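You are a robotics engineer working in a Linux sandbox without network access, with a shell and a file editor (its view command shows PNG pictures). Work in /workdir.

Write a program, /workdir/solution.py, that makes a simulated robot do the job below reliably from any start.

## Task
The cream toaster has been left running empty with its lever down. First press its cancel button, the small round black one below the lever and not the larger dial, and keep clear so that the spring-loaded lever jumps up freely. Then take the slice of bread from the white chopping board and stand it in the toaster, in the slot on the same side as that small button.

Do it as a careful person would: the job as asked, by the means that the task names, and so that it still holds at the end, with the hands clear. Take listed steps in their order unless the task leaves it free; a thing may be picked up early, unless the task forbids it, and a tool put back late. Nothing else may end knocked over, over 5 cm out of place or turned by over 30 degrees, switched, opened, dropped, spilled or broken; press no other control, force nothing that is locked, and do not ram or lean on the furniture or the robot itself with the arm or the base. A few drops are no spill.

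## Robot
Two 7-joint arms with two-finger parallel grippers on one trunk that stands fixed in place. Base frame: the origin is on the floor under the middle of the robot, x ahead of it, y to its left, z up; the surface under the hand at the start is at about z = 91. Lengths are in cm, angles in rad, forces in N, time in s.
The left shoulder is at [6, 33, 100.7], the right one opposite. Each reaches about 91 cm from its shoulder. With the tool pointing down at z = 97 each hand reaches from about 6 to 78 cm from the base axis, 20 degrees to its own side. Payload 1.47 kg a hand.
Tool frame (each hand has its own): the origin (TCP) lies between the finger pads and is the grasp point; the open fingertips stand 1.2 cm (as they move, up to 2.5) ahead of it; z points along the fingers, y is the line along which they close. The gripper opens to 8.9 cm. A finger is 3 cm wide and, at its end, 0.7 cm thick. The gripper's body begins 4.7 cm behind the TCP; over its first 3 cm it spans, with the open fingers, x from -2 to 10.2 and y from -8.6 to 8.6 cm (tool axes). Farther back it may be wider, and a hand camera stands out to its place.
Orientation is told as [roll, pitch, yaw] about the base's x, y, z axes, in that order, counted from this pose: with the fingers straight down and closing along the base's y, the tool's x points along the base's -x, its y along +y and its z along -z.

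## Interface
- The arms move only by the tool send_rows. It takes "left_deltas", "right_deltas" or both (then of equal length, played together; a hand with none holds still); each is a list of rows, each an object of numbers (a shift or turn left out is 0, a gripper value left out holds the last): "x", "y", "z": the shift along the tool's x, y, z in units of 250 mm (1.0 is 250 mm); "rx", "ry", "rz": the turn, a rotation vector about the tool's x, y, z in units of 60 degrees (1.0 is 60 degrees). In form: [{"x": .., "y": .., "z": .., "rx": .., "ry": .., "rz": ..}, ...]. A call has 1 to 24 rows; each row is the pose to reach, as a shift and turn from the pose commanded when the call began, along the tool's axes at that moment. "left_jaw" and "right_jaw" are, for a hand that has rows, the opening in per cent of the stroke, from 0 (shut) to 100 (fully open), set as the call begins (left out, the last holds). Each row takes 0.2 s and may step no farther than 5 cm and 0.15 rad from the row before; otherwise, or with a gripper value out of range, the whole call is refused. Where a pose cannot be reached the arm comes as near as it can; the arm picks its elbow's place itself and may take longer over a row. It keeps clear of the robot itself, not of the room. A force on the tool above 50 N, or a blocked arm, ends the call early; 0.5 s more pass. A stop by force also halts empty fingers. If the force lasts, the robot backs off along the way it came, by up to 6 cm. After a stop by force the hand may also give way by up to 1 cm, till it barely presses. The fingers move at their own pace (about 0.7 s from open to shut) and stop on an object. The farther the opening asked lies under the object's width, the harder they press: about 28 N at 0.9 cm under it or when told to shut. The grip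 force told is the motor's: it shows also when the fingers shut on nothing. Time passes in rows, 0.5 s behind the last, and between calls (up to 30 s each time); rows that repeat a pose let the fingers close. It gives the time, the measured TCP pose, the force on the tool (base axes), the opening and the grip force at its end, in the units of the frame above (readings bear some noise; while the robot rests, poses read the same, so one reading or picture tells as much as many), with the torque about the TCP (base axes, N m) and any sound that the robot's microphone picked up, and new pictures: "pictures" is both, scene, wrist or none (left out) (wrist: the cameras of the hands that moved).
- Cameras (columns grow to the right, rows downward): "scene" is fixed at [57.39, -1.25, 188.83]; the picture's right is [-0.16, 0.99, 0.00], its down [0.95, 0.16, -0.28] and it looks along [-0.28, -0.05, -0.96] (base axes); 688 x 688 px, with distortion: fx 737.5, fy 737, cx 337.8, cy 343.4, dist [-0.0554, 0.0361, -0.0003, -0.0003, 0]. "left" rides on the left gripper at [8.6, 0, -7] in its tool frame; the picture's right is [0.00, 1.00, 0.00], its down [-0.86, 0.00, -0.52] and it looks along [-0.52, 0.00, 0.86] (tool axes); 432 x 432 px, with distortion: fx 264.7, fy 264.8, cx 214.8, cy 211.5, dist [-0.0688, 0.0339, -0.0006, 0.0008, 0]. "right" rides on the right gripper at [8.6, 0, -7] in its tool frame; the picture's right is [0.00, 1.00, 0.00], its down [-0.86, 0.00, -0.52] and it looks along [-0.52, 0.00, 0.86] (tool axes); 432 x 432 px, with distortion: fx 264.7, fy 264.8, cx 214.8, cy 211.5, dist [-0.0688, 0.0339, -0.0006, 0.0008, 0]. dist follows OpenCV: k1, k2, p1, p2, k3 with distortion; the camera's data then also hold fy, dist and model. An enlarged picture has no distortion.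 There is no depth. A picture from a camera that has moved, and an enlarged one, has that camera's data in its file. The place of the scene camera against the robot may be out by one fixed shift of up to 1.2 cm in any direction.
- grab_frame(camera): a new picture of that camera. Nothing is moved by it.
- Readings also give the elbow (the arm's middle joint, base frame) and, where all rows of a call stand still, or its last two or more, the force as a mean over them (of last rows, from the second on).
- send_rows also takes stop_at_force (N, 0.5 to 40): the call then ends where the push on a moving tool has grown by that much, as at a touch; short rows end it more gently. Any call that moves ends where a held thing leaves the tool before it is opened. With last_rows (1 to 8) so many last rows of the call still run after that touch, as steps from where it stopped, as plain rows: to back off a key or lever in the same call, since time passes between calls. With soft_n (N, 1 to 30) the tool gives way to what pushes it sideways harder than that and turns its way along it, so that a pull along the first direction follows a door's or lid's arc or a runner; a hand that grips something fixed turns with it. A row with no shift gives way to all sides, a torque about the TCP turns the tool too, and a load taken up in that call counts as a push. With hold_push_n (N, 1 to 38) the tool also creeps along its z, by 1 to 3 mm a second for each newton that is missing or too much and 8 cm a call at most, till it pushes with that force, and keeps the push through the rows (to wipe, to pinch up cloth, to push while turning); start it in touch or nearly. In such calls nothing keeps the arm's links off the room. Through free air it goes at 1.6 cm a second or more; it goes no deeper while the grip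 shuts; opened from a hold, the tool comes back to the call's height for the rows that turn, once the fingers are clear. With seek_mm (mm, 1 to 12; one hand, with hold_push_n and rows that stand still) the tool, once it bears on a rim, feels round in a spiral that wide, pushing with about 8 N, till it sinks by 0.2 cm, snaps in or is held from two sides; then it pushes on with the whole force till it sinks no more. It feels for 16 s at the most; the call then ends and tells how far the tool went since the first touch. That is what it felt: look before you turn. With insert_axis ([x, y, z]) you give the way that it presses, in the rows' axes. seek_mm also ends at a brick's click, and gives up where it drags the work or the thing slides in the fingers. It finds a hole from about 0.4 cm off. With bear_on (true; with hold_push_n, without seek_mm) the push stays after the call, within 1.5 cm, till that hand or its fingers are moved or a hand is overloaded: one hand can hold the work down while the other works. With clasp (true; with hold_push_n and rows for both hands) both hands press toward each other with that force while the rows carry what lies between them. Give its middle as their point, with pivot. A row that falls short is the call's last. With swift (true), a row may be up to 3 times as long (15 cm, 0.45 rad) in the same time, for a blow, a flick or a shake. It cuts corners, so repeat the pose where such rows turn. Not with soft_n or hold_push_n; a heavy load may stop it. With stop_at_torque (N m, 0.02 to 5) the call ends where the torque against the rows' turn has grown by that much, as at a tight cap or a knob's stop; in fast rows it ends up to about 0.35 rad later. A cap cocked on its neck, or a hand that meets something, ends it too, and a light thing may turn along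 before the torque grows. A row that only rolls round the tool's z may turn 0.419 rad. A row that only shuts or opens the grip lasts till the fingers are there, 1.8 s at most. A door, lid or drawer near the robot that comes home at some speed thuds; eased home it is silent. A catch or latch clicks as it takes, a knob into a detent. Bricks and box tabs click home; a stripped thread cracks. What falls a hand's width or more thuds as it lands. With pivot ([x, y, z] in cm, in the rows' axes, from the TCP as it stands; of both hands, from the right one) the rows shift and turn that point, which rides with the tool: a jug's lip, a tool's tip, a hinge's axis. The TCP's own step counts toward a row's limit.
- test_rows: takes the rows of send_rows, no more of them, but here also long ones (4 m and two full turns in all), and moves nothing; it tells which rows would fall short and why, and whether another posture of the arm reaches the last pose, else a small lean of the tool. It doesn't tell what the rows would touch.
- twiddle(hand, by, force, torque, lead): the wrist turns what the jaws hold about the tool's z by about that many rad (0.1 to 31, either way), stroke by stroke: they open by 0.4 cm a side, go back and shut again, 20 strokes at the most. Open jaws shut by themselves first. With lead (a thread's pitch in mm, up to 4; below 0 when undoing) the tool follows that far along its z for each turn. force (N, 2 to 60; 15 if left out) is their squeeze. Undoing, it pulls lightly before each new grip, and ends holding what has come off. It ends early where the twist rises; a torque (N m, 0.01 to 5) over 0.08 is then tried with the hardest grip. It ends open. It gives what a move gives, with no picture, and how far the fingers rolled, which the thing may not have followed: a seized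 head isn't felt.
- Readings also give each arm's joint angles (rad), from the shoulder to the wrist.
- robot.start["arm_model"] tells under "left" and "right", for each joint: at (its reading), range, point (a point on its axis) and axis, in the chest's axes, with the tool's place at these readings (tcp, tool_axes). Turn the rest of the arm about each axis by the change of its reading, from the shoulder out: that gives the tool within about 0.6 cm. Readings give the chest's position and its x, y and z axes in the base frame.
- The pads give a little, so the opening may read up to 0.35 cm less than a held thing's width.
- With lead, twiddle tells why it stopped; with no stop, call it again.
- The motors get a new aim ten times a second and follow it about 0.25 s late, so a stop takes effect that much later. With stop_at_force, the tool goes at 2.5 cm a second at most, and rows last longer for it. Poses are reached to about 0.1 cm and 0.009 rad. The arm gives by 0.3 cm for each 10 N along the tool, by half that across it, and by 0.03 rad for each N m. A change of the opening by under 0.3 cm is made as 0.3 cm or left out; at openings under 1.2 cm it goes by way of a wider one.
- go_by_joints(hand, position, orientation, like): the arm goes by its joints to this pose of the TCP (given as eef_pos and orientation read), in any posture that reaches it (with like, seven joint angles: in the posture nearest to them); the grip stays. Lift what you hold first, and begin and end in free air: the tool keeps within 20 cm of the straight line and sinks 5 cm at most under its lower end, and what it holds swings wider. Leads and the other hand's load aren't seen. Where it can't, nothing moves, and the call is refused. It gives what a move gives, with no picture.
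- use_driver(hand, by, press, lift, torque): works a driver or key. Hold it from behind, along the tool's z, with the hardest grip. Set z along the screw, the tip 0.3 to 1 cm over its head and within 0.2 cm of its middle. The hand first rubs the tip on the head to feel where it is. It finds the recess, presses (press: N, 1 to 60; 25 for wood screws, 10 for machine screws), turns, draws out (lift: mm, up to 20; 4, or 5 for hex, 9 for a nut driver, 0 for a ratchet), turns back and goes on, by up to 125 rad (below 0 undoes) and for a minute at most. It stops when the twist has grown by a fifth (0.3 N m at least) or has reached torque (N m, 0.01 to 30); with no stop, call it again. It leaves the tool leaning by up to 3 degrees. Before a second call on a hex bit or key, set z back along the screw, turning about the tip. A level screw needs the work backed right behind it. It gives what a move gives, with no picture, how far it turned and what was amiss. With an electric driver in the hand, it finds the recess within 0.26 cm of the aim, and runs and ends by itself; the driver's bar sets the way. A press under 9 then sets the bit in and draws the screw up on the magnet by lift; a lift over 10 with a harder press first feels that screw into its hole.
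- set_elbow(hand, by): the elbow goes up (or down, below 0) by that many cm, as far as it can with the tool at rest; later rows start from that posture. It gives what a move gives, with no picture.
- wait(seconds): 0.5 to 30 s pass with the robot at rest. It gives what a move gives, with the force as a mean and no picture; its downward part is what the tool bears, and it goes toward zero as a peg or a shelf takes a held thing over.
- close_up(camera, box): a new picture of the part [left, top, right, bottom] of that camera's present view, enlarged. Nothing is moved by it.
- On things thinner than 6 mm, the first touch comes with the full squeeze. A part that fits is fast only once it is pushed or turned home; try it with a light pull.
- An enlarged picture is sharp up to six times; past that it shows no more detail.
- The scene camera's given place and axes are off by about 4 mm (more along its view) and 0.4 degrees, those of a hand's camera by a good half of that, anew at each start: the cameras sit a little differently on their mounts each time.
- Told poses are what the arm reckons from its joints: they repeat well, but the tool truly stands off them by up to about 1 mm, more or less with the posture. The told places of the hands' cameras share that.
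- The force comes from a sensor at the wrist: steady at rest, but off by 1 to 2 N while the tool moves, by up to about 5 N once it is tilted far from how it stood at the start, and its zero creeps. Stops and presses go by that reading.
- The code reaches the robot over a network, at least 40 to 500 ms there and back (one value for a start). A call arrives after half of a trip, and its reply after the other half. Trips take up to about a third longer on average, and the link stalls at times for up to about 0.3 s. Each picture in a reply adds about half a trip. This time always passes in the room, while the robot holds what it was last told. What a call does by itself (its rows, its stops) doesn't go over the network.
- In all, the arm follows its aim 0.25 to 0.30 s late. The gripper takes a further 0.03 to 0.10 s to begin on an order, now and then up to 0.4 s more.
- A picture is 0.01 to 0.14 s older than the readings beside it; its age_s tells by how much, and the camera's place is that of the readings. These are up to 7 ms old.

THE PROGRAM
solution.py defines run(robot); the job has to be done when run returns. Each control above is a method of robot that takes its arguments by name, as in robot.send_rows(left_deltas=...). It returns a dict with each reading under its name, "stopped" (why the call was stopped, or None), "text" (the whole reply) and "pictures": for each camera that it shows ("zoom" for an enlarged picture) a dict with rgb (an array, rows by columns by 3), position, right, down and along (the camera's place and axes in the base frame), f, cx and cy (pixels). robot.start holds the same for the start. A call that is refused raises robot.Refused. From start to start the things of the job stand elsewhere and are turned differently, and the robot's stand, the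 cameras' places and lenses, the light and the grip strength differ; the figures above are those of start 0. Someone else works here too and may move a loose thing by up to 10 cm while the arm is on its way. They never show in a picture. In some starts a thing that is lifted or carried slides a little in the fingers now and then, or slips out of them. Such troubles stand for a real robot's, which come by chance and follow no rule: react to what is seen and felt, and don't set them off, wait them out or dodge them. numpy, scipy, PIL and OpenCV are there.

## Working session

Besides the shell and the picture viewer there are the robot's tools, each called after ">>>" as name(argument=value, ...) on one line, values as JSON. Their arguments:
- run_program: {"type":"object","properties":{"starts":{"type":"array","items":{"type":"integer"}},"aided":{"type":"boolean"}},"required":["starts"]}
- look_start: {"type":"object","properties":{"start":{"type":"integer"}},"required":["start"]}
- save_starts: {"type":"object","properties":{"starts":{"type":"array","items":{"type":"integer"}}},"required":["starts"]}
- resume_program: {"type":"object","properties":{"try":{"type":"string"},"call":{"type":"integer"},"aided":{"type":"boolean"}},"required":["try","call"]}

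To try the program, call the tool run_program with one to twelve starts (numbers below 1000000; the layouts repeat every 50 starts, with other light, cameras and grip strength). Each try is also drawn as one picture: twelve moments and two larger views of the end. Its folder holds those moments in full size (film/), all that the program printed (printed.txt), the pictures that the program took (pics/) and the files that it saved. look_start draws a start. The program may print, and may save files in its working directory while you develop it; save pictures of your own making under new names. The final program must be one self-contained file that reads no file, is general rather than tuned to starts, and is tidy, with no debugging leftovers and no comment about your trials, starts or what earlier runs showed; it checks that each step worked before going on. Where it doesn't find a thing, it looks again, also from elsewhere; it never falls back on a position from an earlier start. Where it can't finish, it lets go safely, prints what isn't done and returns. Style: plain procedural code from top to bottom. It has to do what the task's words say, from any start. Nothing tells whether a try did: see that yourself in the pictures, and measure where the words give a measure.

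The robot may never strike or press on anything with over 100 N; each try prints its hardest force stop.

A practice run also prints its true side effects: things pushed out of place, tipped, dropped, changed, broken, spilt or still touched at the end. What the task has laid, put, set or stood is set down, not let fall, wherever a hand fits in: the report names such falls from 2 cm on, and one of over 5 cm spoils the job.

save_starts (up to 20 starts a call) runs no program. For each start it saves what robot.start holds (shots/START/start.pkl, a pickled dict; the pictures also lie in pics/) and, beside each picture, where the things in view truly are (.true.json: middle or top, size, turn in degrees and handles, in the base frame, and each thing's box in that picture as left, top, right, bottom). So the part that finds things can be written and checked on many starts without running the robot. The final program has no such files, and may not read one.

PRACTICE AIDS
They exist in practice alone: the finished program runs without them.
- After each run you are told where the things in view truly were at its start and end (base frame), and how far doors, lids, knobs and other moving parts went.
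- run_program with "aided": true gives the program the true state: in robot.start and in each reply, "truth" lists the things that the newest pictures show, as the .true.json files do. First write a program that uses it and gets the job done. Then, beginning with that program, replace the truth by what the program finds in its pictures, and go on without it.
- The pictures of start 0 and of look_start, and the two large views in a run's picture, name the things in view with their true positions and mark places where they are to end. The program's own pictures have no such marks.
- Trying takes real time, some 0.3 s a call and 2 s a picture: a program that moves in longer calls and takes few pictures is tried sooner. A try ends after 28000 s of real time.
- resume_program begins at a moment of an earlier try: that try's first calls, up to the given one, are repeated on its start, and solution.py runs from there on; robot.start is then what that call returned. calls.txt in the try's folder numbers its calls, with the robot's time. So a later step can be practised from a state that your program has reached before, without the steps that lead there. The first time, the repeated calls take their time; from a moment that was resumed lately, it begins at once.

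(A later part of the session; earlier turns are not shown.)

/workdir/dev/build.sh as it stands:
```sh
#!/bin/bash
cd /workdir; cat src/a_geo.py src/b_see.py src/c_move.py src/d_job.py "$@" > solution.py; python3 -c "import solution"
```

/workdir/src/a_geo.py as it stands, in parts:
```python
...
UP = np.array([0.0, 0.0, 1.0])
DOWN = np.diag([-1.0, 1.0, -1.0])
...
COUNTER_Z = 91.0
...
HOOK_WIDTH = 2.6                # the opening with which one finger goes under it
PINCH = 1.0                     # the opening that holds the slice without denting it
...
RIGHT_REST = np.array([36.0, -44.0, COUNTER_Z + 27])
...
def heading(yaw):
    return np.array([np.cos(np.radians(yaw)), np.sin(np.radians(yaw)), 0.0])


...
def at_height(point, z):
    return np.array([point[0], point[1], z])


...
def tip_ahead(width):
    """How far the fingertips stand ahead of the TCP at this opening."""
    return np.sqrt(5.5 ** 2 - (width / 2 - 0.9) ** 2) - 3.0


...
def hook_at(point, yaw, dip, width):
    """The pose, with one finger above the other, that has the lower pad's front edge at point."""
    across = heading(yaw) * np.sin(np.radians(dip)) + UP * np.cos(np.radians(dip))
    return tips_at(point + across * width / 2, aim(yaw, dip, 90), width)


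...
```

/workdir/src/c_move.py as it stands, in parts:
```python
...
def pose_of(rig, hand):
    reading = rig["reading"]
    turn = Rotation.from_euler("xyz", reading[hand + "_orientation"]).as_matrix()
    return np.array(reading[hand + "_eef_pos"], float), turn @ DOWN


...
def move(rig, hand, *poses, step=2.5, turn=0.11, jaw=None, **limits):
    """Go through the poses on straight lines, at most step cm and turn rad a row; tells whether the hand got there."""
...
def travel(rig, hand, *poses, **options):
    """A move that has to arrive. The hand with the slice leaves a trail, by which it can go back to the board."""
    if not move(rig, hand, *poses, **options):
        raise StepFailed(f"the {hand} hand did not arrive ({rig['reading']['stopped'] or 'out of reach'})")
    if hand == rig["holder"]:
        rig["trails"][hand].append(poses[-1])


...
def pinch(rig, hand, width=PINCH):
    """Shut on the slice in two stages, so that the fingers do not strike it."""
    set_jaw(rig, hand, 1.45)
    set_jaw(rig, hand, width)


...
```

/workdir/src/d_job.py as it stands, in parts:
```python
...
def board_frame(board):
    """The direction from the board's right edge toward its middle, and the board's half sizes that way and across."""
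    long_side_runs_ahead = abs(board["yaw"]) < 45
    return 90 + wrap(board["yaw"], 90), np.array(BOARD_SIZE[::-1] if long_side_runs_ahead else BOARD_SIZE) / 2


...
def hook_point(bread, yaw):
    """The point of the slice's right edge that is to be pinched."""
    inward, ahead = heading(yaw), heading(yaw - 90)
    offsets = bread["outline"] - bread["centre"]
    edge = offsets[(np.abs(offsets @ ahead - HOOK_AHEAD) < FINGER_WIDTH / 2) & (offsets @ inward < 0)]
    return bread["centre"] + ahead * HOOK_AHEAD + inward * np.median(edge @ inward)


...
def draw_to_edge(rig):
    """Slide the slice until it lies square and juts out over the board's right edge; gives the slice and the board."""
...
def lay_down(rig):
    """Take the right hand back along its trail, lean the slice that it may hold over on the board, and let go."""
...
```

```bash
cd /workdir; cat src/a_geo.py src/b_see.py; ls runs | tail -30; cat dev/debug.py dev/picks.py dev/f1.py
```

```text
"""Cancel the running toaster, then stand the slice of bread in the slot on the cancel button's side.

Lengths are in cm and angles in degrees. The left hand presses the button. The right hand draws the
slice over the board's edge, pinches it there and passes it to the left hand, which stands it in the slot.
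"""
import cv2
import numpy as np
from scipy.spatial.transform import Rotation

UP = np.array([0.0, 0.0, 1.0])
DOWN = np.diag([-1.0, 1.0, -1.0])
STROKE = 8.89
FINGER_WIDTH, FINGER_THICKNESS = 3.0, 0.7

COUNTER_Z = 91.0
WORK_AREA = np.array([55.0, 0.0, COUNTER_Z])
BOARD_Z = COUNTER_Z + 0.9
BOARD_SIZE = (35.0, 25.0)
SLICE_Z = BOARD_Z + 1.3
SLICE_AREA = 110.0
TOASTER_Z = COUNTER_Z + 19.0
FRAME_SIZE = (18.3, 10.3)       # the metal frame round both slots
SLOT_OFFSET = 2.8               # from the toaster's middle to a slot's
PANEL_OFFSET = 13.9             # from the toaster's middle to the face of its controls
LEVER_OFFSET = 14.8             # and to the lever's knob
BUTTON_Z = COUNTER_Z + 3.8
LEVER_DOWN_Z, LEVER_UP_Z = COUNTER_Z + 8.8, COUNTER_Z + 16.3
CARRIAGE_Z = COUNTER_Z + 12.0   # what the slice stands on while the lever is up

OVERHANG = 1.8                  # how far the slice is drawn out over the board's edge
HOOK_AHEAD = 1.0                # where along that edge it is pinched, from its middle
HOOK_WIDTH = 2.6                # the opening with which one finger goes under it
PINCH = 1.0                     # the opening that holds the slice without denting it
HOLDING_FORCE = 0.4             # the left grip's force, in N, is above this while it has the slice
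HANG = 9.1                      # how far the slice hangs below the right hand's fingertips
PASS_YAW = -35.0                # the direction of the slice's plane while it changes hands
PASS_NEAREST = 47.0             # nearer than this the left arm has no room to take it
TURNING_WAY = (                 # x, y, height over the toaster, yaw and dip of the left hand's fingertips
    (38, -4, 3, PASS_YAW, 55), (35, 6, 11, -50, 90), (35, 11, 11, -115, 90), (38, 15, 11, -180, 90))
RIGHT_REST = np.array([36.0, -44.0, COUNTER_Z + 27])
RIGHT_POSTURE = [0.0, 0.0, 0.0, 2.0, 0.2, 1.2, 0.2]
LEFT_POSTURE = [-0.6, -0.55, 1.4, 2.35, -0.2, -0.2, 0.8]       # with the elbow back, which leaves the wrist the most reach
CRUST_STEP = 0.06               # the spacing of the points of a traced crust
HELD_EDGE = {                   # start and direction of the crust that faces each hand's camera, in tool axes
    "left": (np.array([4.1, 0.0, 1.8]), np.array([0.47, 0.0, 0.88])),
    "right": (np.array([5.1, 0.0, 3.0]), np.array([0.0, 0.0, 1.0])),
}


class StepFailed(Exception):
    """A step did not have the result that it should."""


# ---------------------------------------------------------------- geometry

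def heading(yaw):
    return np.array([np.cos(np.radians(yaw)), np.sin(np.radians(yaw)), 0.0])


def wrap(angle, period):
    return (angle + period / 2) % period - period / 2


def at_height(point, z):
    return np.array([point[0], point[1], z])


def aim(yaw, dip, roll=0.0):
    """Tool axes with the fingers toward yaw and dipped; the camera is on top at roll 0, on the right at 90."""
    sin, cos = np.sin(np.radians(dip)), np.cos(np.radians(dip))
    z = heading(yaw) * cos - UP * sin
    x = heading(yaw) * sin + UP * cos
    return np.column_stack([x, np.cross(z, x), z]) @ Rotation.from_euler("z", roll, degrees=True).as_matrix()


def tip_ahead(width):
    """How far the fingertips stand ahead of the TCP at this opening."""
    return np.sqrt(5.5 ** 2 - (width / 2 - 0.9) ** 2) - 3.0


def tips_at(point, axes, width):
    """The pose that has the middle between the fingertips at point."""
    return point - axes[:, 2] * tip_ahead(width), axes


def hook_at(point, yaw, dip, width):
    """The pose, with one finger above the other, that has the lower pad's front edge at point."""
    across = heading(yaw) * np.sin(np.radians(dip)) + UP * np.cos(np.radians(dip))
    return tips_at(point + across * width / 2, aim(yaw, dip, 90), width)


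def project(pic, points):
    """Pixels of points in the base frame; far outside the picture for those that the camera cannot see."""
    local = (np.asarray(points, float) - pic["position"]) @ np.array([pic["right"], pic["down"], pic["along"]]).T
    depth = np.maximum(local[..., 2], 1e-3)
    x, y = local[..., 0] / depth, local[..., 1] / depth
    r2 = np.minimum(x * x + y * y, 4.0)
    k1, k2, p1, p2, k3 = np.zeros(5) if pic.get("dist") is None else pic["dist"]
    gain = 1 + k1 * r2 + k2 * r2 ** 2 + k3 * r2 ** 3
    column = pic["f"] * (x * gain + 2 * p1 * x * y + p2 * (r2 + 2 * x * x)) + pic["cx"]
    row = pic.get("fy", pic["f"]) * (y * gain + p1 * (r2 + 2 * y * y) + 2 * p2 * x * y) + pic["cy"]
    return np.where((r2 < 4.0)[..., None], np.stack([column, row], -1), -100.0)


def colours_at(pic, points):
    """The picture's colours at a grid of points, and which of them lie inside the picture."""
    pixels = project(pic, points).astype(np.float32)
    rgb = cv2.remap(pic["rgb"].astype(np.float32), pixels[..., 0], pixels[..., 1], cv2.INTER_LINEAR)
    seen = ((pixels >= 1) & (pixels <= np.array(pic["rgb"].shape[1::-1]) - 2)).all(-1)
    return rgb, seen


def plane_grid(centre, first, second, half_first, half_second, cell):
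    """A grid of points about centre: its rows step along first, its columns along second."""
    a = np.arange(-half_first, half_first + cell / 2, cell)[:, None, None]
    b = np.arange(-half_second, half_second + cell / 2, cell)[None, :, None]
    return np.asarray(centre, float) + a * first + b * second


# ---------------------------------------------------------------- seeing

def search_rectangle(pic, centre, reach, yaws, size, pale_inside):
    """Where, on the level plane through centre, a rectangle's outline best parts an even pale area from a darker one."""
    cell = 0.4
    grid = plane_grid(centre, heading(0), heading(90), reach + size[0] / 2, reach + size[0] / 2, cell)
    within_reach = np.abs(grid - centre).max(-1) < reach
    rgb, seen = colours_at(pic, grid)
    pale, seen = rgb.min(-1) * seen, seen.astype(np.float32)
    span = cell * np.ceil((np.hypot(*size) / 2 + 2) / cell)
    patch = plane_grid(np.zeros(3), heading(0), heading(90), span, span, cell)

    def mean_over(image, area):
        kernel = (area / area.sum()).astype(np.float32)
        share = cv2.filter2D(seen, -1, kernel, borderType=cv2.BORDER_CONSTANT)
        return cv2.filter2D(image, -1, kernel, borderType=cv2.BORDER_CONSTANT) / np.maximum(share, 0.05), share

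    candidates = []
    for yaw in yaws:
        out = np.maximum(np.abs(patch @ heading(yaw)) - size[0] / 2, np.abs(patch @ heading(yaw + 90)) - size[1] / 2)
        inner, outer = (out < -0.2) & (out > (-1.6 if pale_inside else -size[1])), (out > 0.2) & (out < 1.6)
        light_area, dark_area = (inner, outer) if pale_inside else (outer, inner)
        light, share = mean_over(pale, light_area)
        spread = np.sqrt(np.maximum(mean_over(pale ** 2, light_area)[0] - light ** 2, 0))
        contrast = (light - mean_over(pale, dark_area)[0] - 0.5 * spread) / (light + 40)
        score = contrast * within_reach * np.minimum(share / (0.35 if pale_inside else 0.7), 1)
        index = np.unravel_index(score.argmax(), score.shape)
        candidates.append((float(score[index]), grid[index], float(yaw)))
    return sorted(candidates, key=lambda candidate: -candidate[0])


def fit_rectangle(pic, centre, yaw, size, pale_inside):
    """Refine a rectangle by where the pale area ends along its sides; also gives the share of its outline found.

    Its height is refined too, which takes out the error in the camera's own height.
    """
    level, z = 0.55 if pale_inside else 0.8, centre[2]
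    for leeway in (1.6, 1.2, 0.9, 0.6):
        steps = np.arange(-leeway, leeway, 0.04) * (1 if pale_inside else -1)
        points, terms = [], []
        for side in range(4):
            normal, along = heading(yaw + 90 * side), heading(yaw + 90 * side + 90)
            for place in np.arange(1 - size[1 - side % 2] / 2, size[1 - side % 2] / 2 - 0.9, 0.4):
                point = centre + normal * size[side % 2] / 2 + along * place
                sight = point - pic["position"]
                points.append(point + normal * steps[:, None])
                terms.append([normal[0], normal[1], -(sight @ normal) / sight[2], -place, 1.0])
        rgb, seen = colours_at(pic, np.array(points))
        pale, seen = rgb[:, :5].mean(1) + 1, seen.all(1)
        darker = (rgb / pale[:, None]).min(-1) < level
        usable = seen & darker.any(1) & ~darker[:, :6].any(1) & (pale.min(1) > 50)
        if usable.sum() < 20:
            return 0.0, centre, yaw
        tint = pale[:, 2] / pale[:, 1]
        usable &= np.abs(tint - np.median(tint[usable])) < 0.07
        terms, offsets = np.array(terms)[usable], steps[darker.argmax(1)][usable]
        weight, stiffness = np.ones(len(offsets)), np.diag([0.1, 0.1, 0.3, 1.0, 5.0])
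        for scale in (1.0, 0.5, 0.3, 0.2, 0.15, 0.15):
            pull = terms.T @ (offsets * weight) + stiffness[2] * (z - centre[2])
            change = np.linalg.solve(terms.T @ (terms * weight[:, None]) + stiffness, pull)
            weight = 1 / (1 + ((offsets - terms @ change) / scale) ** 2) ** 2
        centre, yaw = centre + change[:3], yaw + np.degrees(change[3])
    found = (np.abs(offsets - terms @ change) < 0.25).sum() / seen.sum()
    return found * (abs(centre[2] - z) < 0.1 * (pic["position"][2] - z)), centre, yaw


def find_rectangle(pic, known, z, size, pale_inside):
    """A rectangle's middle and the direction of its long side, or None; searched near its known place, if any."""
    if known is None:
        near, reach, yaws = WORK_AREA, 45, np.arange(-90, 90, 4)
    else:
        near, reach, yaws = known["centre"], 14, known["yaw"] + np.arange(-24, 25, 4)
    candidates = search_rectangle(pic, at_height(near, z), reach, yaws, size, pale_inside)[:4]
    fits = [fit_rectangle(pic, centre, yaw, size, pale_inside) for score, centre, yaw in candidates if score > 0.3]
    found, centre, yaw = max(fits, key=lambda fit: fit[0], default=(0.0, None, None))
    return {"centre": at_height(centre, z), "yaw": wrap(yaw, 180)} if found > 0.45 else None


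def find_toaster(pic, known=None):
    return find_rectangle(pic, known, TOASTER_Z, FRAME_SIZE, False)


def find_board(pic, known=None):
    return find_rectangle(pic, known, BOARD_Z, BOARD_SIZE, True)


def before_toaster(toaster, distance, z):
    """The point at height z that lies this far from the toaster's middle toward its controls."""
    return at_height(toaster["centre"] - heading(toaster["yaw"]) * distance, z)


def find_button(pic, toaster):
    """The smaller of the two round black controls, and its side of the toaster (1 left, -1 right), or None."""
    cell, left = 0.05, heading(toaster["yaw"] + 90)
    grid = plane_grid(before_toaster(toaster, PANEL_OFFSET, BUTTON_Z), UP, left, 2.4, 6.0, cell)
    value = colours_at(pic, grid)[0].max(-1)
    dark = (value < 0.4 * np.percentile(value, 70)).astype(np.uint8)
    dark = cv2.morphologyEx(dark, cv2.MORPH_OPEN, cv2.getStructuringElement(cv2.MORPH_ELLIPSE, (17, 17)))
    count, labels, stats, _ = cv2.connectedComponentsWithStats(dark)
    controls = []
    for label in range(1, count):
        wide, high, area = stats[label, 2:] * [cell, cell, cell ** 2]
        middle = grid[labels == label].mean(0)
        if wide < 3.5 and 0.6 < wide / high < 1.5 and abs(middle[2] - BUTTON_Z) < 1.2:
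            controls.append((area, middle))
    if len(controls) != 2:
        return None
    (small, button), (large, dial) = sorted(controls, key=lambda control: control[0])
    if not 0.6 < small < 2.4 or large < 1.8 * small:
        return None
    return at_height(button, BUTTON_Z), np.sign((button - dial) @ left)


def lever_shows_at(pic, toaster, height):
    """Whether the lever's dark knob is seen at this height, on both sides of its slit."""
    left = heading(toaster["yaw"] + 90)
    rgb, seen = colours_at(pic, plane_grid(before_toaster(toaster, LEVER_OFFSET, height), UP, left, 0.2, 4.0, 0.1))
    value = rgb.max(-1).mean(0)
    return bool(seen.all() and (value < 0.65 * np.percentile(value, 75)).mean() > 0.25)


def lever_is_up(pic, toaster):
    return lever_shows_at(pic, toaster, LEVER_UP_Z) and not lever_shows_at(pic, toaster, LEVER_DOWN_Z)


def yellowness(pic, rgb):
    """How much yellower than the picture's pale things these colours are, and how bright beside them."""
    pixels = pic["rgb"].reshape(-1, 3)[::7].astype(float)
    pale = pixels.min(1)
    white = np.median(pixels[pale > 0.7 * np.percentile(pale, 95)], axis=0)
    red, green, blue = np.moveaxis(rgb / white, -1, 0)
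    return (green - blue) / (green + blue + 0.05), red


def find_slice(pic, near, reach, z=SLICE_Z):
    """The outline and middle of the slice lying flat with its top at z, and the direction of one of its sides, or None."""
    cell = 0.08 if reach < 25 else 0.16
    grid = plane_grid(at_height(near, z), heading(0), heading(90), reach, reach, cell)
    rgb, seen = colours_at(pic, grid)
    yellow, bright = yellowness(pic, cv2.GaussianBlur(rgb, (0, 0), 0.08 / cell))
    yellow -= 0.25 * np.clip(1 - bright, 0, 1)
    disc = cv2.getStructuringElement(cv2.MORPH_ELLIPSE, (int(1.2 / cell) | 1,) * 2)
    for level in (0.08, 0.06, 0.04, 0.02, 0.0):
        mask = (seen & (yellow > level) & (bright > 0.55)).astype(np.uint8)
        cv2.drawContours(mask, cv2.findContours(mask, cv2.RETR_EXTERNAL, cv2.CHAIN_APPROX_SIMPLE)[0], -1, 1, -1)
        mask = cv2.morphologyEx(mask, cv2.MORPH_OPEN, disc)
        for contour in cv2.findContours(mask, cv2.RETR_EXTERNAL, cv2.CHAIN_APPROX_NONE)[0]:
            area = cv2.contourArea(contour) * cell ** 2
            sides = np.array(cv2.minAreaRect(contour)[1]) * cell
            solid = area > 0.93 * cv2.contourArea(cv2.convexHull(contour)) * cell ** 2
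            if solid and abs(area / SLICE_AREA - 1) < 0.15 and 9.5 < sides.min() and sides.max() < 13.5:
                outline = grid[contour[:, 0, 1], contour[:, 0, 0]]
                chords = np.roll(outline, int(3 / cell), axis=0) - outline
                yaw = np.degrees(np.angle(np.exp(4j * np.arctan2(chords[:, 1], chords[:, 0])).sum())) / 4
                axes = np.array([heading(yaw), heading(yaw + 90), UP])
                centre = ((outline @ axes.T).min(0) + (outline @ axes.T).max(0)) / 2 @ axes
                return {"centre": centre, "yaw": yaw, "outline": outline}
    return None


def slice_has_stayed(pic, bread):
    """Whether the half of the slice that the fingers do not hide is still yellower inside its outline than outside."""
    offsets = bread["outline"] - bread["centre"]
    half = offsets[offsets @ (pic["position"] - bread["centre"]) > 0]
    yellow, bright = yellowness(pic, colours_at(pic, bread["centre"] + np.array([half * 0.75, half * 1.3]))[0])
    inside, outside = yellow - 0.25 * np.clip(1 - bright, 0, 1) - (bright < 0.45)
    return np.percentile(inside, 12) > np.percentile(outside, 88) + 0.012


def trace_crust(pic, start, along, across):
    """Follow the crust of a slice that is seen edge-on, from start; gives how far aside each bit of it lies, or None."""
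    half_width = 4.0
    grid = plane_grid(start + along * 6, along, across, 6, half_width, CRUST_STEP)
    rgb, seen = colours_at(pic, grid)
    yellow, bright = yellowness(pic, cv2.GaussianBlur(rgb, (0, 0), 1.5))
    mask = seen & (yellow > 0.2) & (bright > 0.27)
    near_start = mask & (np.linalg.norm(grid - start - along * 1.5, axis=-1) < 2)
    if not near_start.any():
        return None
    for measure, least in ((bright, 0.62), (yellow * bright, 0.55)):
        mask &= measure > least * np.median(measure[near_start])
    aside = []
    for row in cv2.morphologyEx(mask.astype(np.uint8), cv2.MORPH_OPEN, np.ones((9, 9), np.uint8)):
        runs = np.flatnonzero(np.diff(np.concatenate([[0], row, [0]]))).reshape(-1, 2) * CRUST_STEP - half_width
        last = np.median(aside[-5:]) if aside else 0.0
        middles = [run.mean() for run in runs if run[1] - run[0] < 2.4 and abs(run.mean() - last) < (0.5 if aside else 2.5)]
        if not middles:
            break
        aside.append(min(middles, key=lambda middle: abs(middle - last)))
    return np.array(aside) if len(aside) * CRUST_STEP > 3.0 else None


def finger_midline(pic, pose, width):
    """How far aside of their true place the fingertips appear to their own camera; 0 if they do not stand out."""
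    position, axes = pose
    cell, leeway = 0.02, 0.7
    reach = width / 2 + FINGER_THICKNESS
    grid = plane_grid(position + axes @ [FINGER_WIDTH / 2, 0, 1.5], axes[:, 2], axes[:, 1], 0.2, reach + leeway, cell)
    value = colours_at(pic, grid)[0].max(-1).mean(0)
    fingers = np.abs(np.arange(-reach, reach + cell / 2, cell)) > width / 2 - 0.2
    match = np.correlate(value, fingers / fingers.sum())
    return match.argmin() * cell - leeway if match.min() < 0.6 * np.median(value) else 0.0


def slot_of(toaster, side):
    return toaster["centre"] + heading(toaster["yaw"] + 90) * side * SLOT_OFFSET


def slice_stands(pic, toaster, side):
    """Whether the slot on this side is filled, with a crust running along above it, while the other one is dark."""
    forward, left = heading(toaster["yaw"]), heading(toaster["yaw"] + 90)
    filled = []
    for slot in (slot_of(toaster, side), slot_of(toaster, -side)):
        bright = yellowness(pic, colours_at(pic, plane_grid(slot, forward, left, 7, 1.0, 0.1))[0])[1]
        filled.append((bright > 0.35).mean())
    starts = [slot_of(toaster, side) - forward * back + UP * 3 for back in (7, 5, 3, 1)]
    return filled[0] > 0.2 > filled[1] and any(trace_crust(pic, start, forward, left) is not None for start in starts)

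023_start29
023_start30
024_start30
025_start30
026_start16
026_start19
026_start2
026_start20
026_start31
026_start32
026_start34
026_start35
026_start36
026_start38
026_start39
026_start4
027_start36
028_start11
028_start15
028_start19
028_start30
028_start31
028_start32
028_start36
028_start39
029_start1
029_start19
029_start32
029_start36
029_start38


# ---- development logging
import pickle as _pk
_log = open("log.txt", "w")
_n = [0]
def _fmt(v):
    if isinstance(v, dict): return "{" + " ".join(f"{k}={_fmt(x)}" for k, x in v.items() if k not in ("outline", "rgb", "robot", "reading")) + "}" if "rgb" not in v else "pic"
    if isinstance(v, tuple): return "(" + ", ".join(_fmt(x) for x in v) + ")"
    if isinstance(v, np.ndarray): return str(np.round(v, 2)) if v.size <= 3 else "n%.1f %.2f..%.2f" % (v.size * .06, np.median(v[:10]), np.median(v[-15:-3])) if v.ndim == 1 else "R"
    return "%.2f" % v if isinstance(v, (float, np.floating)) else str(v)
def _wrap(name):
    f = globals()[name]
    def g(*a, **k):
        out = f(*a, **k); line = f"{name} -> {_fmt(out)}"
        if name in ("move", "set_jaw"):
            rig, hand = a[:2]; r = rig["reading"]; p = pose_of(rig, hand)[0]
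            line += f" t{r['time']:.0f} {hand} {p} " + (f"err {np.round(p - a[-1][0], 2)} " if name == "move" else "") + f"F{r[hand + '_contact_force']} w{r[hand + '_width']} g{r[hand + '_gripper_force']} {(r['stopped'] or '')[:50]}" + "".join(" " + l for l in r["text"].split("\n") if "heard" in l)
            for t in r.get("truth") or []:
                if t["name"] == "slice of bread": line += f" bread {t['centre']}"
        if name == "picture":
            _n[0] += 1; line += f" {_n[0]:02d} {a[1]}"; _pk.dump(dict(pic=out, r={k: v for k, v in a[0]["reading"].items() if k != "pictures"}), open(f"p{_n[0]:02d}_{a[1]}.pkl", "wb"))
        _log.write(line + "\n"); _log.flush()
        return out
    globals()[name] = g
for _name in ("move", "set_jaw", "picture", "find_toaster", "find_board", "find_slice", "find_button", "lever_shows_at", "trace_crust", "finger_midline", "hook_point", "pinch_and_lift", "hand_over", "stand_in_slot", "slice_stands", "enter_slot", "draw_to_edge", "view_slice", "view_toaster", "lay_down", "withdraw", "cancel_toaster", "turn_left_hand", "slide_slice", "slice_has_stayed", "hand_back"):
    if _name in globals(): _wrap(_name)
import glob,re,sys,numpy as np
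for d in sorted(sum([glob.glob('/workdir/runs/%s_*'%a) for a in sys.argv[1:]],[])):
    L=open(d+'/log.txt').read().split('\n')
    for i,l in enumerate(L):
        if l.startswith('draw_to_edge'):
            M=[x for x in L[i:i+12] if 'bread' in x][:7]
            if len(M)<7: continue
            B=[np.array(eval(x.split('bread ')[-1])) for x in M]; P=[np.array(re.search(r'(?:right|left) \[(.*?)\]',x).group(1).split(),float) for x in M]
            v,bd=[np.array(c.split(),float) for c in re.findall(r'centre=\[(.*?)\]',l)]
            yaw=re.search(r'yaw=(\S+?)}',l).group(1)
            hp=np.array(re.search(r'\[(.*?)\]',L[i+1]).group(1).split(),float)
            print(d.split('/')[-1].replace('_start',' ').ljust(7),'yaw',yaw.rjust(6),'half %.2f'%(v[1]-hp[1]),'viserr %5.2f'%(v[1]-B[0][1]),'z %.2f %.2f'%(P[2][2],P[3][2]),'pushed',*['%.1f'%(b[1]-B[0][1]) for b in B[3:6]],'depth %5.2f'%(B[6][2]+5-(P[6][2]-2.49)),re.search(r'w\S+ g\S+',M[4]).group(0),re.search(r'w\S+ g\S+',M[5]).group(0),re.search(r'w\S+ g\S+',M[6]).group(0),'LEFT' if any('held thing' in m for m in M) else '')


def run(robot):
    rig = {"robot": robot, "reading": robot.start, "camera_error": {"right": 0.0}, "holder": None, "trail": []}
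    r = rig["reading"]; print(r["left_joint angles"], r["left_elbow"])
    try:
        turn_left_hand(rig)
    except StepFailed as e:
        print(e)
    print(rig["reading"]["text"][:1500])
```

```bash
cd /workdir; python3 dev/picks.py 026 028 029; cat runs/029_start1/calls.txt | head -150; cat runs/029_start1/printed.txt
```

```text
026 16  yaw   0.39 half 4.90 viserr -0.05 z 94.18 94.19 pushed 0.5 0.8 0.8 depth  0.92 w1.36 g0.5 w0.96 g1.1 w0.96 g0.8 
026 19  yaw  -1.02 half 4.90 viserr -0.02 z 94.11 94.11 pushed 0.5 0.9 0.9 depth  0.69 w1.36 g0.6 w0.96 g1.3 w0.96 g1.0 
026 19  yaw  -4.10 half 4.91 viserr  0.03 z 94.08 94.11 pushed 0.5 0.9 0.9 depth  1.07 w1.36 g0.3 w0.96 g1.1 w0.92 g0.8 
026 2   yaw   0.13 half 4.81 viserr -0.03 z 94.19 94.17 pushed 0.6 0.9 0.9 depth  0.93 w1.4 g0.5 w1.04 g0.9 w1.01 g0.7 
026 20  yaw  -0.17 half 4.87 viserr -0.04 z 94.20 94.23 pushed 0.5 0.8 0.8 depth  0.88 w1.41 g0.6 w1.04 g0.4 w1.0 g0.3 
026 20  yaw  -4.08 half 4.93 viserr  0.00 z 94.22 94.20 pushed 0.4 0.7 0.7 depth  0.74 w1.41 g0.0 w1.0 g1.1 w1.0 g0.9 
026 31  yaw  -0.19 half 4.79 viserr -0.10 z 94.17 94.18 pushed 0.5 0.9 0.9 depth  0.97 w1.36 g0.2 w0.97 g0.8 w0.92 g0.6 
026 32  yaw  -0.05 half 4.82 viserr -0.05 z 93.97 94.15 pushed 0.3 0.6 0.6 depth  1.10 w1.36 g0.1 w0.99 g1.3 w0.97 g0.7 
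026 34  yaw  -0.22 half 4.95 viserr -0.08 z 93.94 94.22 pushed 0.3 0.6 0.6 depth  1.04 w1.43 g0.1 w0.92 g1.1 w0.92 g0.8 
026 35  yaw  -0.33 half 4.82 viserr -0.12 z 94.17 94.15 pushed 0.4 0.7 0.7 depth  0.81 w1.36 g0.5 w0.96 g1.5 w0.96 g0.7 
026 35  yaw  -1.30 half 4.84 viserr  0.04 z 94.17 94.19 pushed 0.5 0.8 0.8 depth  1.06 w1.41 g0.4 w0.64 g2.9 w0.56 g1.5 
026 36  yaw   0.69 half 5.03 viserr -0.03 z 93.93 94.16 pushed 0.3 0.6 0.6 depth  1.12 w1.36 g0.2 w0.81 g2.1 w0.78 g1.5 
026 38  yaw  -2.48 half 4.81 viserr -0.05 z 94.22 94.21 pushed 0.6 0.9 0.9 depth  0.89 w1.4 g0.7 w0.88 g1.6 w0.85 g1.2 
026 4   yaw  -0.76 half 4.83 viserr -0.22 z 94.21 94.23 pushed 0.4 0.7 0.7 depth -6.79 w1.4 g0.6 w1.05 g0.0 w1.05 g0.1 LEFT
026 4   yaw  -2.62 half 4.65 viserr -0.14 z 94.24 94.25 pushed 0.0 0.3 0.3 depth  1.67 w1.43 g0.3 w0.65 g2.3 w0.59 g1.6 
028 11  yaw  -0.44 half 4.88 viserr -0.04 z 94.18 94.19 pushed 0.5 0.8 0.8 depth  0.99 w1.36 g0.1 w0.95 g1.0 w0.95 g0.3 
028 11  yaw  -4.74 half 4.90 viserr -0.03 z 94.21 94.22 pushed 0.4 0.8 0.8 depth  0.97 w1.39 g0.1 w1.0 g1.1 w1.0 g0.5 
028 15  yaw   0.40 half 4.86 viserr -0.18 z 94.24 94.23 pushed 0.4 0.8 0.8 depth  0.87 w1.37 g0.9 w0.95 g1.0 w0.95 g1.1 
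028 15  yaw  -2.38 half 5.64 viserr -0.01 z 94.20 94.20 pushed 0.8 1.2 1.2 depth -0.26 w1.4 g0.7 w1.01 g1.3 w1.01 g1.0 
028 19  yaw  -0.53 half 4.97 viserr  0.03 z 94.10 94.10 pushed 0.5 0.8 0.8 depth  0.90 w1.44 g0.4 w0.92 g1.4 w0.92 g1.1 
028 30  yaw  -0.25 half 4.90 viserr -0.08 z 94.20 94.19 pushed 0.4 0.8 0.8 depth  0.97 w1.36 g0.2 w0.82 g1.5 w0.82 g1.1 
028 31  yaw  -0.30 half 4.85 viserr -0.08 z 94.16 94.19 pushed 0.5 0.8 0.8 depth  1.02 w1.36 g0.7 w0.8 g1.8 w0.8 g1.0 
028 31  yaw  -4.36 half 4.87 viserr -0.05 z 94.17 94.16 pushed 0.3 0.6 0.6 depth  1.16 w1.41 g0.4 w0.84 g1.9 w0.84 g1.0 
028 32  yaw  -0.23 half 4.82 viserr -0.05 z 93.88 94.14 pushed 0.4 0.7 0.7 depth  1.06 w1.36 g0.6 w0.97 g1.4 w0.97 g0.4 
028 36  yaw   0.46 half 5.05 viserr -0.05 z 93.94 94.13 pushed 0.3 0.6 0.6 depth  1.08 w1.36 g0.5 w0.81 g2.5 w0.81 g0.9 
028 36  yaw  -2.35 half 5.80 viserr  0.05 z 93.94 94.18 pushed 0.5 0.9 0.9 depth  0.15 w1.21 g0.7 w0.84 g1.6 w0.84 g1.3 
028 39  yaw  -3.86 half 4.89 viserr -0.15 z 94.22 94.26 pushed 0.4 0.7 0.7 depth  0.89 w1.4 g0.3 w1.05 g1.1 w1.0 g0.3 
029 1   yaw   0.44 half 4.86 viserr  0.04 z 94.21 94.22 pushed 0.5 0.8 0.8 depth  0.81 w1.47 g0.6 w1.03 g0.9 w0.99 g0.5 
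029 1   yaw  -3.05 half 4.83 viserr -0.02 z 94.21 94.22 pushed 0.3 0.6 0.6 depth -6.85 w1.47 g0.5 w0.99 g0.6 w0.99 g0.0 
029 1   yaw  -1.81 half 4.82 viserr  0.14 z 94.22 94.21 pushed 0.4 0.7 0.8 depth -6.76 w1.47 g0.2 w0.99 g0.2 w0.99 g0.1 
029 1   yaw  -2.28 half 4.85 viserr  0.04 z 94.22 94.22 pushed 0.3 0.6 0.6 depth -6.79 w1.4 g0.4 w0.99 g0.5 w0.99 g0.0 
029 19  yaw  -0.63 half 4.96 viserr  0.01 z 94.11 94.14 pushed 0.5 0.9 0.9 depth  1.03 w1.44 g0.1 w0.92 g1.3 w0.92 g1.1 
029 19  yaw  -1.22 half 4.85 viserr  0.00 z 94.06 94.12 pushed 0.3 0.6 0.6 depth -0.27 w1.44 g0.1 w0.92 g1.1 w0.88 g0.1 
029 19  yaw  -2.88 half 5.73 viserr -0.11 z 94.08 94.17 pushed 0.9 1.2 1.2 depth -0.42 w1.48 g0.2 w1.04 g1.0 w1.0 g0.7 
029 32  yaw   0.07 half 4.83 viserr  0.01 z 93.93 94.15 pushed 0.3 0.6 0.6 depth  1.16 w1.48 g0.1 w0.99 g1.2 w0.97 g0.9 
029 32  yaw   0.99 half 4.82 viserr  0.00 z 93.87 94.20 pushed 0.4 0.7 0.7 depth  1.10 w1.48 g0.5 w1.04 g0.7 w0.99 g0.2 
029 36  yaw  -0.31 half 5.04 viserr  0.02 z 93.98 94.10 pushed 0.2 0.5 0.5 depth  1.16 w1.49 g0.5 w0.81 g2.4 w0.81 g1.1 
029 36  yaw  -0.13 half 4.95 viserr  0.01 z 94.01 94.09 pushed 0.1 0.4 0.4 depth  1.34 w1.4 g0.5 w0.87 g1.7 w0.84 g1.1 
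029 38  yaw  -0.58 half 4.81 viserr -0.03 z 94.17 94.19 pushed 0.5 0.8 0.8 depth  0.95 w1.44 g0.1 w0.79 g1.5 w0.76 g1.1 
029 38  yaw  -2.83 half 4.75 viserr -0.01 z 94.19 94.20 pushed 0.3 0.6 0.7 depth -6.85 w1.48 g0.1 w1.01 g0.8 w0.95 g0.1 
029 38  yaw  -2.48 half 4.73 viserr -0.05 z 94.18 94.20 pushed 0.4 0.7 0.7 depth  1.05 w1.44 g0.6 w0.95 g0.7 w0.95 g0.4 
1 2.6 s send_rows
2 3.0 s grab_frame
3 6.1 s send_rows
4 6.5 s grab_frame
5 9.5 s send_rows
6 9.9 s grab_frame
7 12.1 s send_rows
8 14.6 s send_rows
9 17.7 s send_rows
10 19.3 s send_rows
11 21.3 s send_rows
12 23.0 s send_rows
13 25.4 s send_rows
14 25.7 s grab_frame
15 27.4 s send_rows
16 27.9 s grab_frame
17 34.1 s go_by_joints
18 35.5 s send_rows
19 35.9 s grab_frame
20 38.8 s send_rows
21 39.2 s grab_frame
22 41.8 s send_rows
23 44.8 s send_rows
24 46.3 s send_rows
25 48.5 s send_rows
26 48.9 s grab_frame
27 52.4 s send_rows
28 55.2 s send_rows
29 57.6 s send_rows
30 59.8 s send_rows
31 61.6 s send_rows
32 63.3 s send_rows
33 68.9 s send_rows
34 69.3 s grab_frame
35 72.3 s send_rows
36 77.3 s go_by_joints
37 78.7 s send_rows
38 79.1 s grab_frame
39 81.5 s send_rows
40 83.5 s send_rows
41 85.3 s send_rows
42 87.0 s send_rows
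43 90.0 s send_rows
44 90.5 s grab_frame
45 92.5 s send_rows
46 94.9 s send_rows
47 97.4 s send_rows
48 100.8 s send_rows
49 104.2 s send_rows
50 106.5 s send_rows
51 107.0 s grab_frame
52 109.9 s send_rows
53 110.3 s grab_frame
54 113.1 s send_rows
55 113.5 s grab_frame
56 119.5 s send_rows
57 125.3 s send_rows
58 127.9 s send_rows
59 130.6 s send_rows
60 133.1 s send_rows
61 134.8 s send_rows
62 136.8 s send_rows
63 138.8 s send_rows
64 140.9 s send_rows
65 143.5 s send_rows
66 150.2 s send_rows
67 152.2 s send_rows
68 154.1 s send_rows
69 156.2 s send_rows
70 158.8 s send_rows
71 160.8 s send_rows
72 162.4 s send_rows
73 164.6 s send_rows
74 167.2 s send_rows
75 170.5 s send_rows
76 173.9 s send_rows
77 175.7 s send_rows
78 176.1 s grab_frame
79 177.8 s send_rows
80 178.2 s grab_frame
81 181.8 s go_by_joints
82 184.0 s send_rows
83 184.3 s grab_frame
84 187.2 s send_rows
85 187.7 s grab_frame
86 190.4 s send_rows
87 192.0 s send_rows
88 193.6 s send_rows
89 195.7 s send_rows
90 196.3 s grab_frame
91 199.7 s send_rows
92 202.5 s send_rows
93 204.9 s send_rows
94 207.1 s send_rows
95 208.8 s send_rows
96 210.6 s send_rows
97 216.2 s send_rows
98 216.6 s grab_frame
99 217.3 s grab_frame
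100 218.9 s send_rows
101 225.5 s send_rows
102 227.2 s send_rows
103 229.4 s send_rows
104 231.6 s send_rows
105 234.1 s send_rows
106 235.7 s send_rows
107 237.1 s send_rows
108 238.5 s send_rows
109 238.9 s grab_frame
110 240.7 s send_rows
111 241.2 s grab_frame
112 245.1 s go_by_joints
113 247.2 s send_rows
114 247.7 s grab_frame
115 250.6 s send_rows
116 250.9 s grab_frame
117 253.6 s send_rows
118 255.3 s send_rows
119 256.9 s send_rows
120 259.1 s send_rows
121 259.5 s grab_frame
122 263.0 s send_rows
123 265.7 s send_rows
124 268.3 s send_rows
125 270.5 s send_rows
126 272.3 s send_rows
127 274.0 s send_rows
128 279.6 s send_rows
129 280.1 s grab_frame
130 280.7 s grab_frame
131 282.3 s send_rows
132 289.0 s send_rows
133 290.8 s send_rows
134 292.8 s send_rows
135 294.9 s send_rows
136 297.5 s send_rows
137 299.0 s send_rows
138 300.4 s send_rows
139 301.7 s send_rows
140 302.2 s grab_frame
141 303.9 s send_rows
142 304.3 s grab_frame
143 307.5 s go_by_joints
144 308.9 s send_rows
145 309.3 s grab_frame
146 312.3 s send_rows
147 312.7 s grab_frame
148 315.3 s send_rows
149 317.0 s send_rows
150 318.6 s send_rows
fault: fail_dipped
FAULT after enter_slot
Setback: injected.
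Setback: the slice does not hang in the right hand.
Setback: the slice does not hang in the right hand.
Setback: the slice does not hang in the right hand.
Not done: the slice does not stand in the toaster, as the slice does not hang in the right hand.
```

```bash
cd /workdir; grep -n "" runs/029_start1/log.txt | sed -n '30,62p;100,150p' | cut -c1-230
```

```text
30:find_slice -> {centre=[ 40.01 -18.51  93.2 ] yaw=0.22}
31:find_board -> {centre=[ 49.79 -18.39  91.9 ] yaw=-2.71}
32:view_slice -> ({centre=[ 40.01 -18.51  93.2 ] yaw=0.22}, {centre=[ 49.79 -18.39  91.9 ] yaw=-2.71})
33:hook_point -> [ 41.03 -23.36  93.2 ]
34:move -> True t39 right [ 40.03 -17.48  98.45] err [-0.03  0.03 -0.02] F[-0.2, -0.2, -0.2] w3.04 g0.0  bread [39.6, -18.5, 92.6]
35:picture -> pic 07 right
36:finger_midline -> 0.14
37:slice_has_stayed -> True
38:move -> True t42 right [ 40.08 -17.58  95.58] err [ 0.02 -0.07  0.11] F[0.4, 0.2, 1.4] w3.04 g0.1  bread [39.6, -18.5, 92.6]
39:move -> True t45 right [ 39.65 -26.3   95.48] err [0.01 0.07 0.01] F[0.1, 0.2, 1.3] w3.04 g0.2  bread [39.1, -27.1, 92.5]
40:move -> True t46 right [ 39.69 -26.38 100.41] err [ 0.04 -0.08 -0.07] F[-0.3, -0.2, -0.2] w3.04 g0.1  bread [39.1, -27.1, 92.6]
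41:slide_slice -> None
42:move -> True t48 right [ 41.86 -30.52 111.03] err [-0.09 -0.04  0.03] F[-0.1, -0.3, -0.3] w8.88 g0.0  bread [39.1, -27.1, 92.6]
43:picture -> pic 08 right
44:find_slice -> {centre=[ 39.53 -27.06  93.2 ] yaw=0.44}
45:find_board -> {centre=[ 49.83 -18.35  91.9 ] yaw=-2.67}
46:view_slice -> ({centre=[ 39.53 -27.06  93.2 ] yaw=0.44}, {centre=[ 49.83 -18.35  91.9 ] yaw=-2.67})
47:hook_point -> [ 40.57 -31.91  93.2 ]
48:draw_to_edge -> ({centre=[ 39.53 -27.06  93.2 ] yaw=0.44}, {centre=[ 49.83 -18.35  91.9 ] yaw=-2.67})
49:hook_point -> [ 40.31 -31.92  93.2 ]
50:move -> True t52 right [ 40.23 -34.66  98.41] err [ 0.05  0.1  -0.06] F[-0.4, -0.2, 0.2] w2.6 g0.1  bread [39.1, -27.1, 92.6]
51:move -> True t55 right [ 40.22 -33.96  94.7 ] err [ 0.01 -0.    0.03] F[-0.6, -0.2, 0.0] w2.6 g0.2  bread [39.1, -27.1, 92.6]
52:move -> False t58 right [ 40.2  -33.93  94.21] err [-0.01  0.03  0.29] F[-0.4, 0.3, 0.8] w2.55 g0.0 stopped in row 7 (right hand): the force on the to bread [39.1, -27.1, 92.6]
53:move -> True t60 right [ 40.34 -32.02  94.22] err [0.04 0.04 0.01] F[-0.2, -0.4, -0.1] w2.6 g0.3  bread [39.1, -26.6, 92.6]
54:set_jaw -> None t62 right [ 40.33 -32.06  94.2 ] F[-0.3, -0.2, -0.3] w1.47 g0.6  bread [39.1, -26.3, 92.6]
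55:set_jaw -> None t63 right [ 40.33 -32.06  94.2 ] F[-0.1, 0.0, -0.1] w1.03 g0.9  bread [39.1, -26.3, 92.6]
56:move -> True t69 right [ 40.9  -20.84 106.88] err [ 0.05 -0.05 -0.  ] F[-0.2, -0.3, -0.7] w0.99 g0.5  bread [40.1, -20.4, 100.2]
57:picture -> pic 09 right
58:trace_crust -> n8.0 -0.54..-1.45
59:pinch_and_lift -> None
60:move -> True t72 right [ 47.03 -19.34 107.01] err [0.03 0.01 0.02] F[-0.4, -0.3, -0.3] w0.99 g0.4  bread [46.6, -18.7, 100.2]
61:move -> True t79 left [ 37.02 -12.36 105.39] err [ 0.03 -0.02  0.  ] F[1.0, 0.8, -0.3] w8.88 g0.1  bread [46.6, -18.7, 100.2]
62:picture -> pic 10 left
100:move -> True t154 right [ 40.46 -29.52 100.9 ] err [0.05 0.01 0.02] F[-0.5, -0.3, -0.1] w2.6 g0.2  bread [39.7, -26.0, 92.6]
101:lay_down -> None
102:move -> True t156 right [ 40.47 -29.5  111.99] err [ 0.01  0.02 -0.01] F[-0.3, 0.2, 0.1] w2.6 g0.2  bread [39.7, -26.0, 92.6]
103:move -> True t159 right [ 35.95 -44.08 118.  ] err [-0.05 -0.08  0.  ] F[-0.5, -0.2, 0.2] w8.88 g0.1  bread [39.7, -26.0, 92.6]
104:set_jaw -> None t161 left [ 36.96 -12.31 105.31] F[1.1, 0.9, 0.1] w8.88 g0.1  bread [39.7, -26.0, 92.6]
105:move -> True t162 left [ 33.79 -10.   108.24] err [0.03 0.06 0.02] F[1.0, 0.6, -0.1] w8.88 g0.0  bread [39.7, -26.0, 92.6]
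106:move -> True t165 left [ 36.85  -3.19 115.06] err [ 0.02 -0.01  0.02] F[0.3, 0.3, -0.1] w8.88 g0.2  bread [39.7, -26.0, 92.6]
107:move -> True t167 left [ 34.95   5.99 123.53] err [-0.05 -0.01  0.04] F[0.0, 0.3, 0.2] w8.88 g0.0  bread [39.7, -26.0, 92.6]
108:move -> True t170 left [ 34.97  10.93 123.47] err [-0.03 -0.07 -0.02] F[-0.1, 0.3, 0.2] w8.88 g0.0  bread [39.7, -26.0, 92.6]
109:move -> True t174 left [ 38.01  15.03 123.47] err [ 0.01  0.03 -0.02] F[-0.1, 0.2, 0.1] w8.88 g0.0  bread [39.7, -26.0, 92.6]
110:turn_left_hand -> None
111:withdraw -> None
112:move -> True t176 left [ 40.25  15.01 123.58] err [ 0.03 -0.04  0.08] F[0.0, 0.1, 0.2] w8.88 g0.0  bread [39.7, -26.0, 92.6]
113:picture -> pic 15 left
114:find_toaster -> {centre=[ 58.34  15.03 110.  ] yaw=-0.18}
115:view_toaster -> ({centre=[ 58.34  15.03 110.  ] yaw=-0.18}, pic)
116:slice_stands -> False
117:move -> True t178 right [ 35.95 -43.98 118.01] err [-0.05  0.02  0.01] F[-0.4, 0.0, 0.4] w8.88 g0.0  bread [39.7, -26.0, 92.6]
118:picture -> pic 16 scene
119:find_board -> {centre=[ 49.9  -19.12  91.9 ] yaw=-3.22}
120:find_slice -> {centre=[ 40.02 -26.46  93.2 ] yaw=-4.43}
121:move -> True t184 right [ 42.3  -29.48 110.94] err [-0.05  0.12 -0.06] F[-0.3, -0.5, 0.1] w8.88 g0.0  bread [39.7, -26.0, 92.6]
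122:picture -> pic 17 right
123:find_slice -> {centre=[ 40.16 -25.89  93.2 ] yaw=-3.14}
124:find_board -> {centre=[ 49.83 -18.34  91.9 ] yaw=-2.58}
125:view_slice -> ({centre=[ 40.16 -25.89  93.2 ] yaw=-3.14}, {centre=[ 49.83 -18.34  91.9 ] yaw=-2.58})
126:hook_point -> [ 40.89 -30.82  93.2 ]
127:move -> True t187 right [ 40.24 -24.88  98.55] err [0.03 0.01 0.08] F[-0.2, -0.2, 0.3] w2.97 g0.1  bread [39.7, -26.0, 92.6]
128:picture -> pic 18 right
129:finger_midline -> -0.06
130:slice_has_stayed -> True
131:move -> True t190 right [ 40.25 -24.89  95.5 ] err [0.04 0.   0.03] F[0.1, 0.0, 1.8] w2.97 g0.4  bread [39.7, -26.0, 92.5]
132:move -> True t192 right [ 40.11 -26.35  95.41] err [-0.03 -0.02 -0.06] F[-0.2, 0.8, 1.8] w2.97 g0.1  bread [39.6, -27.3, 92.5]
133:move -> True t194 right [ 40.15 -26.37 100.39] err [ 0.04 -0.02 -0.02] F[-0.1, 0.0, 0.1] w2.97 g0.1  bread [39.5, -27.3, 92.5]
134:slide_slice -> None
135:move -> True t196 right [ 42.49 -30.48 110.99] err [ 0.03 -0.04 -0.01] F[-0.1, 0.1, 0.2] w8.88 g0.1  bread [39.5, -27.3, 92.5]
136:picture -> pic 19 right
137:find_slice -> {centre=[ 39.97 -27.32  93.2 ] yaw=-3.05}
138:find_board -> {centre=[ 49.8  -18.42  91.9 ] yaw=-2.66}
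139:view_slice -> ({centre=[ 39.97 -27.32  93.2 ] yaw=-3.05}, {centre=[ 49.8  -18.42  91.9 ] yaw=-2.66})
140:hook_point -> [ 40.71 -32.14  93.2 ]
141:draw_to_edge -> ({centre=[ 39.97 -27.32  93.2 ] yaw=-3.05}, {centre=[ 49.8  -18.42  91.9 ] yaw=-2.66})
142:hook_point -> [ 40.74 -32.15  93.2 ]
143:move -> True t200 right [ 40.63 -34.98  98.47] err [ 0.02 -0.    0.  ] F[-0.2, -0.1, 0.3] w2.6 g0.0  bread [39.5, -27.3, 92.5]
144:move -> True t202 right [ 40.66 -34.14  94.64] err [ 0.01  0.04 -0.03] F[-0.2, 0.1, 0.3] w2.6 g0.0  bread [39.5, -27.3, 92.5]
145:move -> False t205 right [ 40.64 -34.14  94.21] err [-0.01  0.04  0.29] F[-0.4, 0.2, 1.0] w2.55 g0.0 stopped in row 7 (right hand): the force on the to bread [39.5, -27.3, 92.5]
146:move -> True t207 right [ 40.74 -32.28  94.22] err [0.   0.   0.01] F[-0.5, -0.4, 0.2] w2.6 g0.0  bread [39.5, -27.0, 92.6]
147:set_jaw -> None t209 right [ 40.74 -32.3   94.22] F[-0.4, -0.1, 0.1] w1.47 g0.5  bread [39.5, -26.7, 92.6]
148:set_jaw -> None t211 right [ 40.75 -32.3   94.22] F[-0.5, -0.1, 0.2] w0.99 g0.6  bread [39.5, -26.7, 92.6]
149:move -> True t216 right [ 41.29 -21.02 106.94] err [0.02 0.01 0.04] F[-0.3, -0.2, 0.0] w0.99 g0.0  bread [40.6, -26.2, 92.6]
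150:picture -> pic 20 right
```

```bash
cd /workdir; cat > dev/f2.py <<'EOF'


VARIANTS = [(1.8, 1.2, 1.0), (1.8, 1.2, 0.85), (2.4, 1.8, 1.0), (2.4, 1.8, 0.85), (3.0, 2.4, 0.85), (3.0, 1.2, 0.85)]
def _bread(rig):
    for t in rig["reading"].get("truth") or []:
        if t["name"] == "slice of bread": return np.array(t["centre"], float)
    return np.full(3, np.nan)

def run(robot):
    global OVERHANG
    rig = {"robot": robot, "reading": robot.start, "camera_error": {"right": 0.0}, "holder": None, "trails": {}}
    travel(rig, "right", (RIGHT_REST, DOWN), step=4.0)
    travel(rig, "left", (np.array([36., 25, 125]), DOWN), step=4.0)
    rng = np.random.default_rng(int(abs(robot.start["left_eef_pos"][1]) * 100))
    for v in list(rng.permutation(len(VARIANTS))) + list(rng.permutation(len(VARIANTS)))[:2]:
        OVERHANG, adv, pw = VARIANTS[v]
        try:
            bread, board = draw_to_edge(rig)
        except StepFailed as e:
            print("stop", e); return
        b0 = _bread(rig)
        yaw, dip, width = board_frame(board)[0], 34, HOOK_WIDTH
        inward = heading(yaw)
        edge = at_height(hook_point(bread, yaw), COUNTER_Z)
        half = (bread["centre"] - edge) @ inward
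        outside = edge - inward * 0.7
        travel(rig, "right", hook_at(edge - inward * 1.5 + UP * 5, yaw, dip, width), jaw=width)
        if move(rig, "right", hook_at(outside + UP * 1.2, yaw, dip, width), step=0.5, stop_at_force=4):
            move(rig, "right", hook_at(outside + UP * 0.45, yaw, dip, width), step=0.1, stop_at_force=2)
        height = (pose_of(rig, "right")[0] - hook_at(outside, yaw, dip, width)[0])[2]
        under = edge + inward * adv + UP * np.clip(height, 0.68, 0.8)
        move(rig, "right", hook_at(under, yaw, dip, width), step=0.4)
        b1 = _bread(rig)
        pinch(rig, "right", pw)
        b2 = _bread(rig); r = rig["reading"]; line = f"V{v} half {half:.1f} h {height:.2f} push {(b1-b0)@inward:.1f} {(b2-b0)@inward:.1f} w{r['right_width']} g{r['right_gripper_force']} |"
        rig["holder"], rig["trails"]["right"] = "right", []
        tip = pose_of(rig, "right")[0] - hook_at(np.zeros(3), yaw, dip, PINCH)[0]
        for up, over, tilt in ((2, 0.6, dip), (5, 3, 55), (9, 8, 90), (12, 9, 90)):
            travel(rig, "right", hook_at(tip + UP * up + inward * over, yaw, tilt, PINCH), step=0.9, turn=0.08)
            r = rig["reading"]; p, ax = pose_of(rig, "right"); tips = p + ax[:, 2] * tip_ahead(PINCH)
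            line += f" d{half - np.hypot((_bread(rig) - tips) @ inward, (_bread(rig) - tips)[2]):.2f} g{r['right_gripper_force']}"
        print(line, f"w{r['right_width']}", "MISS" if _bread(rig)[2] < 96 else "")
        withdraw_right(rig)

def withdraw_right(rig):
    rig["holder"] = None
    lay_down(rig)
    position, axes = pose_of(rig, "right")
    travel(rig, "right", (at_height(position, max(position[2], RIGHT_REST[2] - 6)), axes))
EOF
dev/build.sh dev/f2.py && echo ok
```

```text
ok
```

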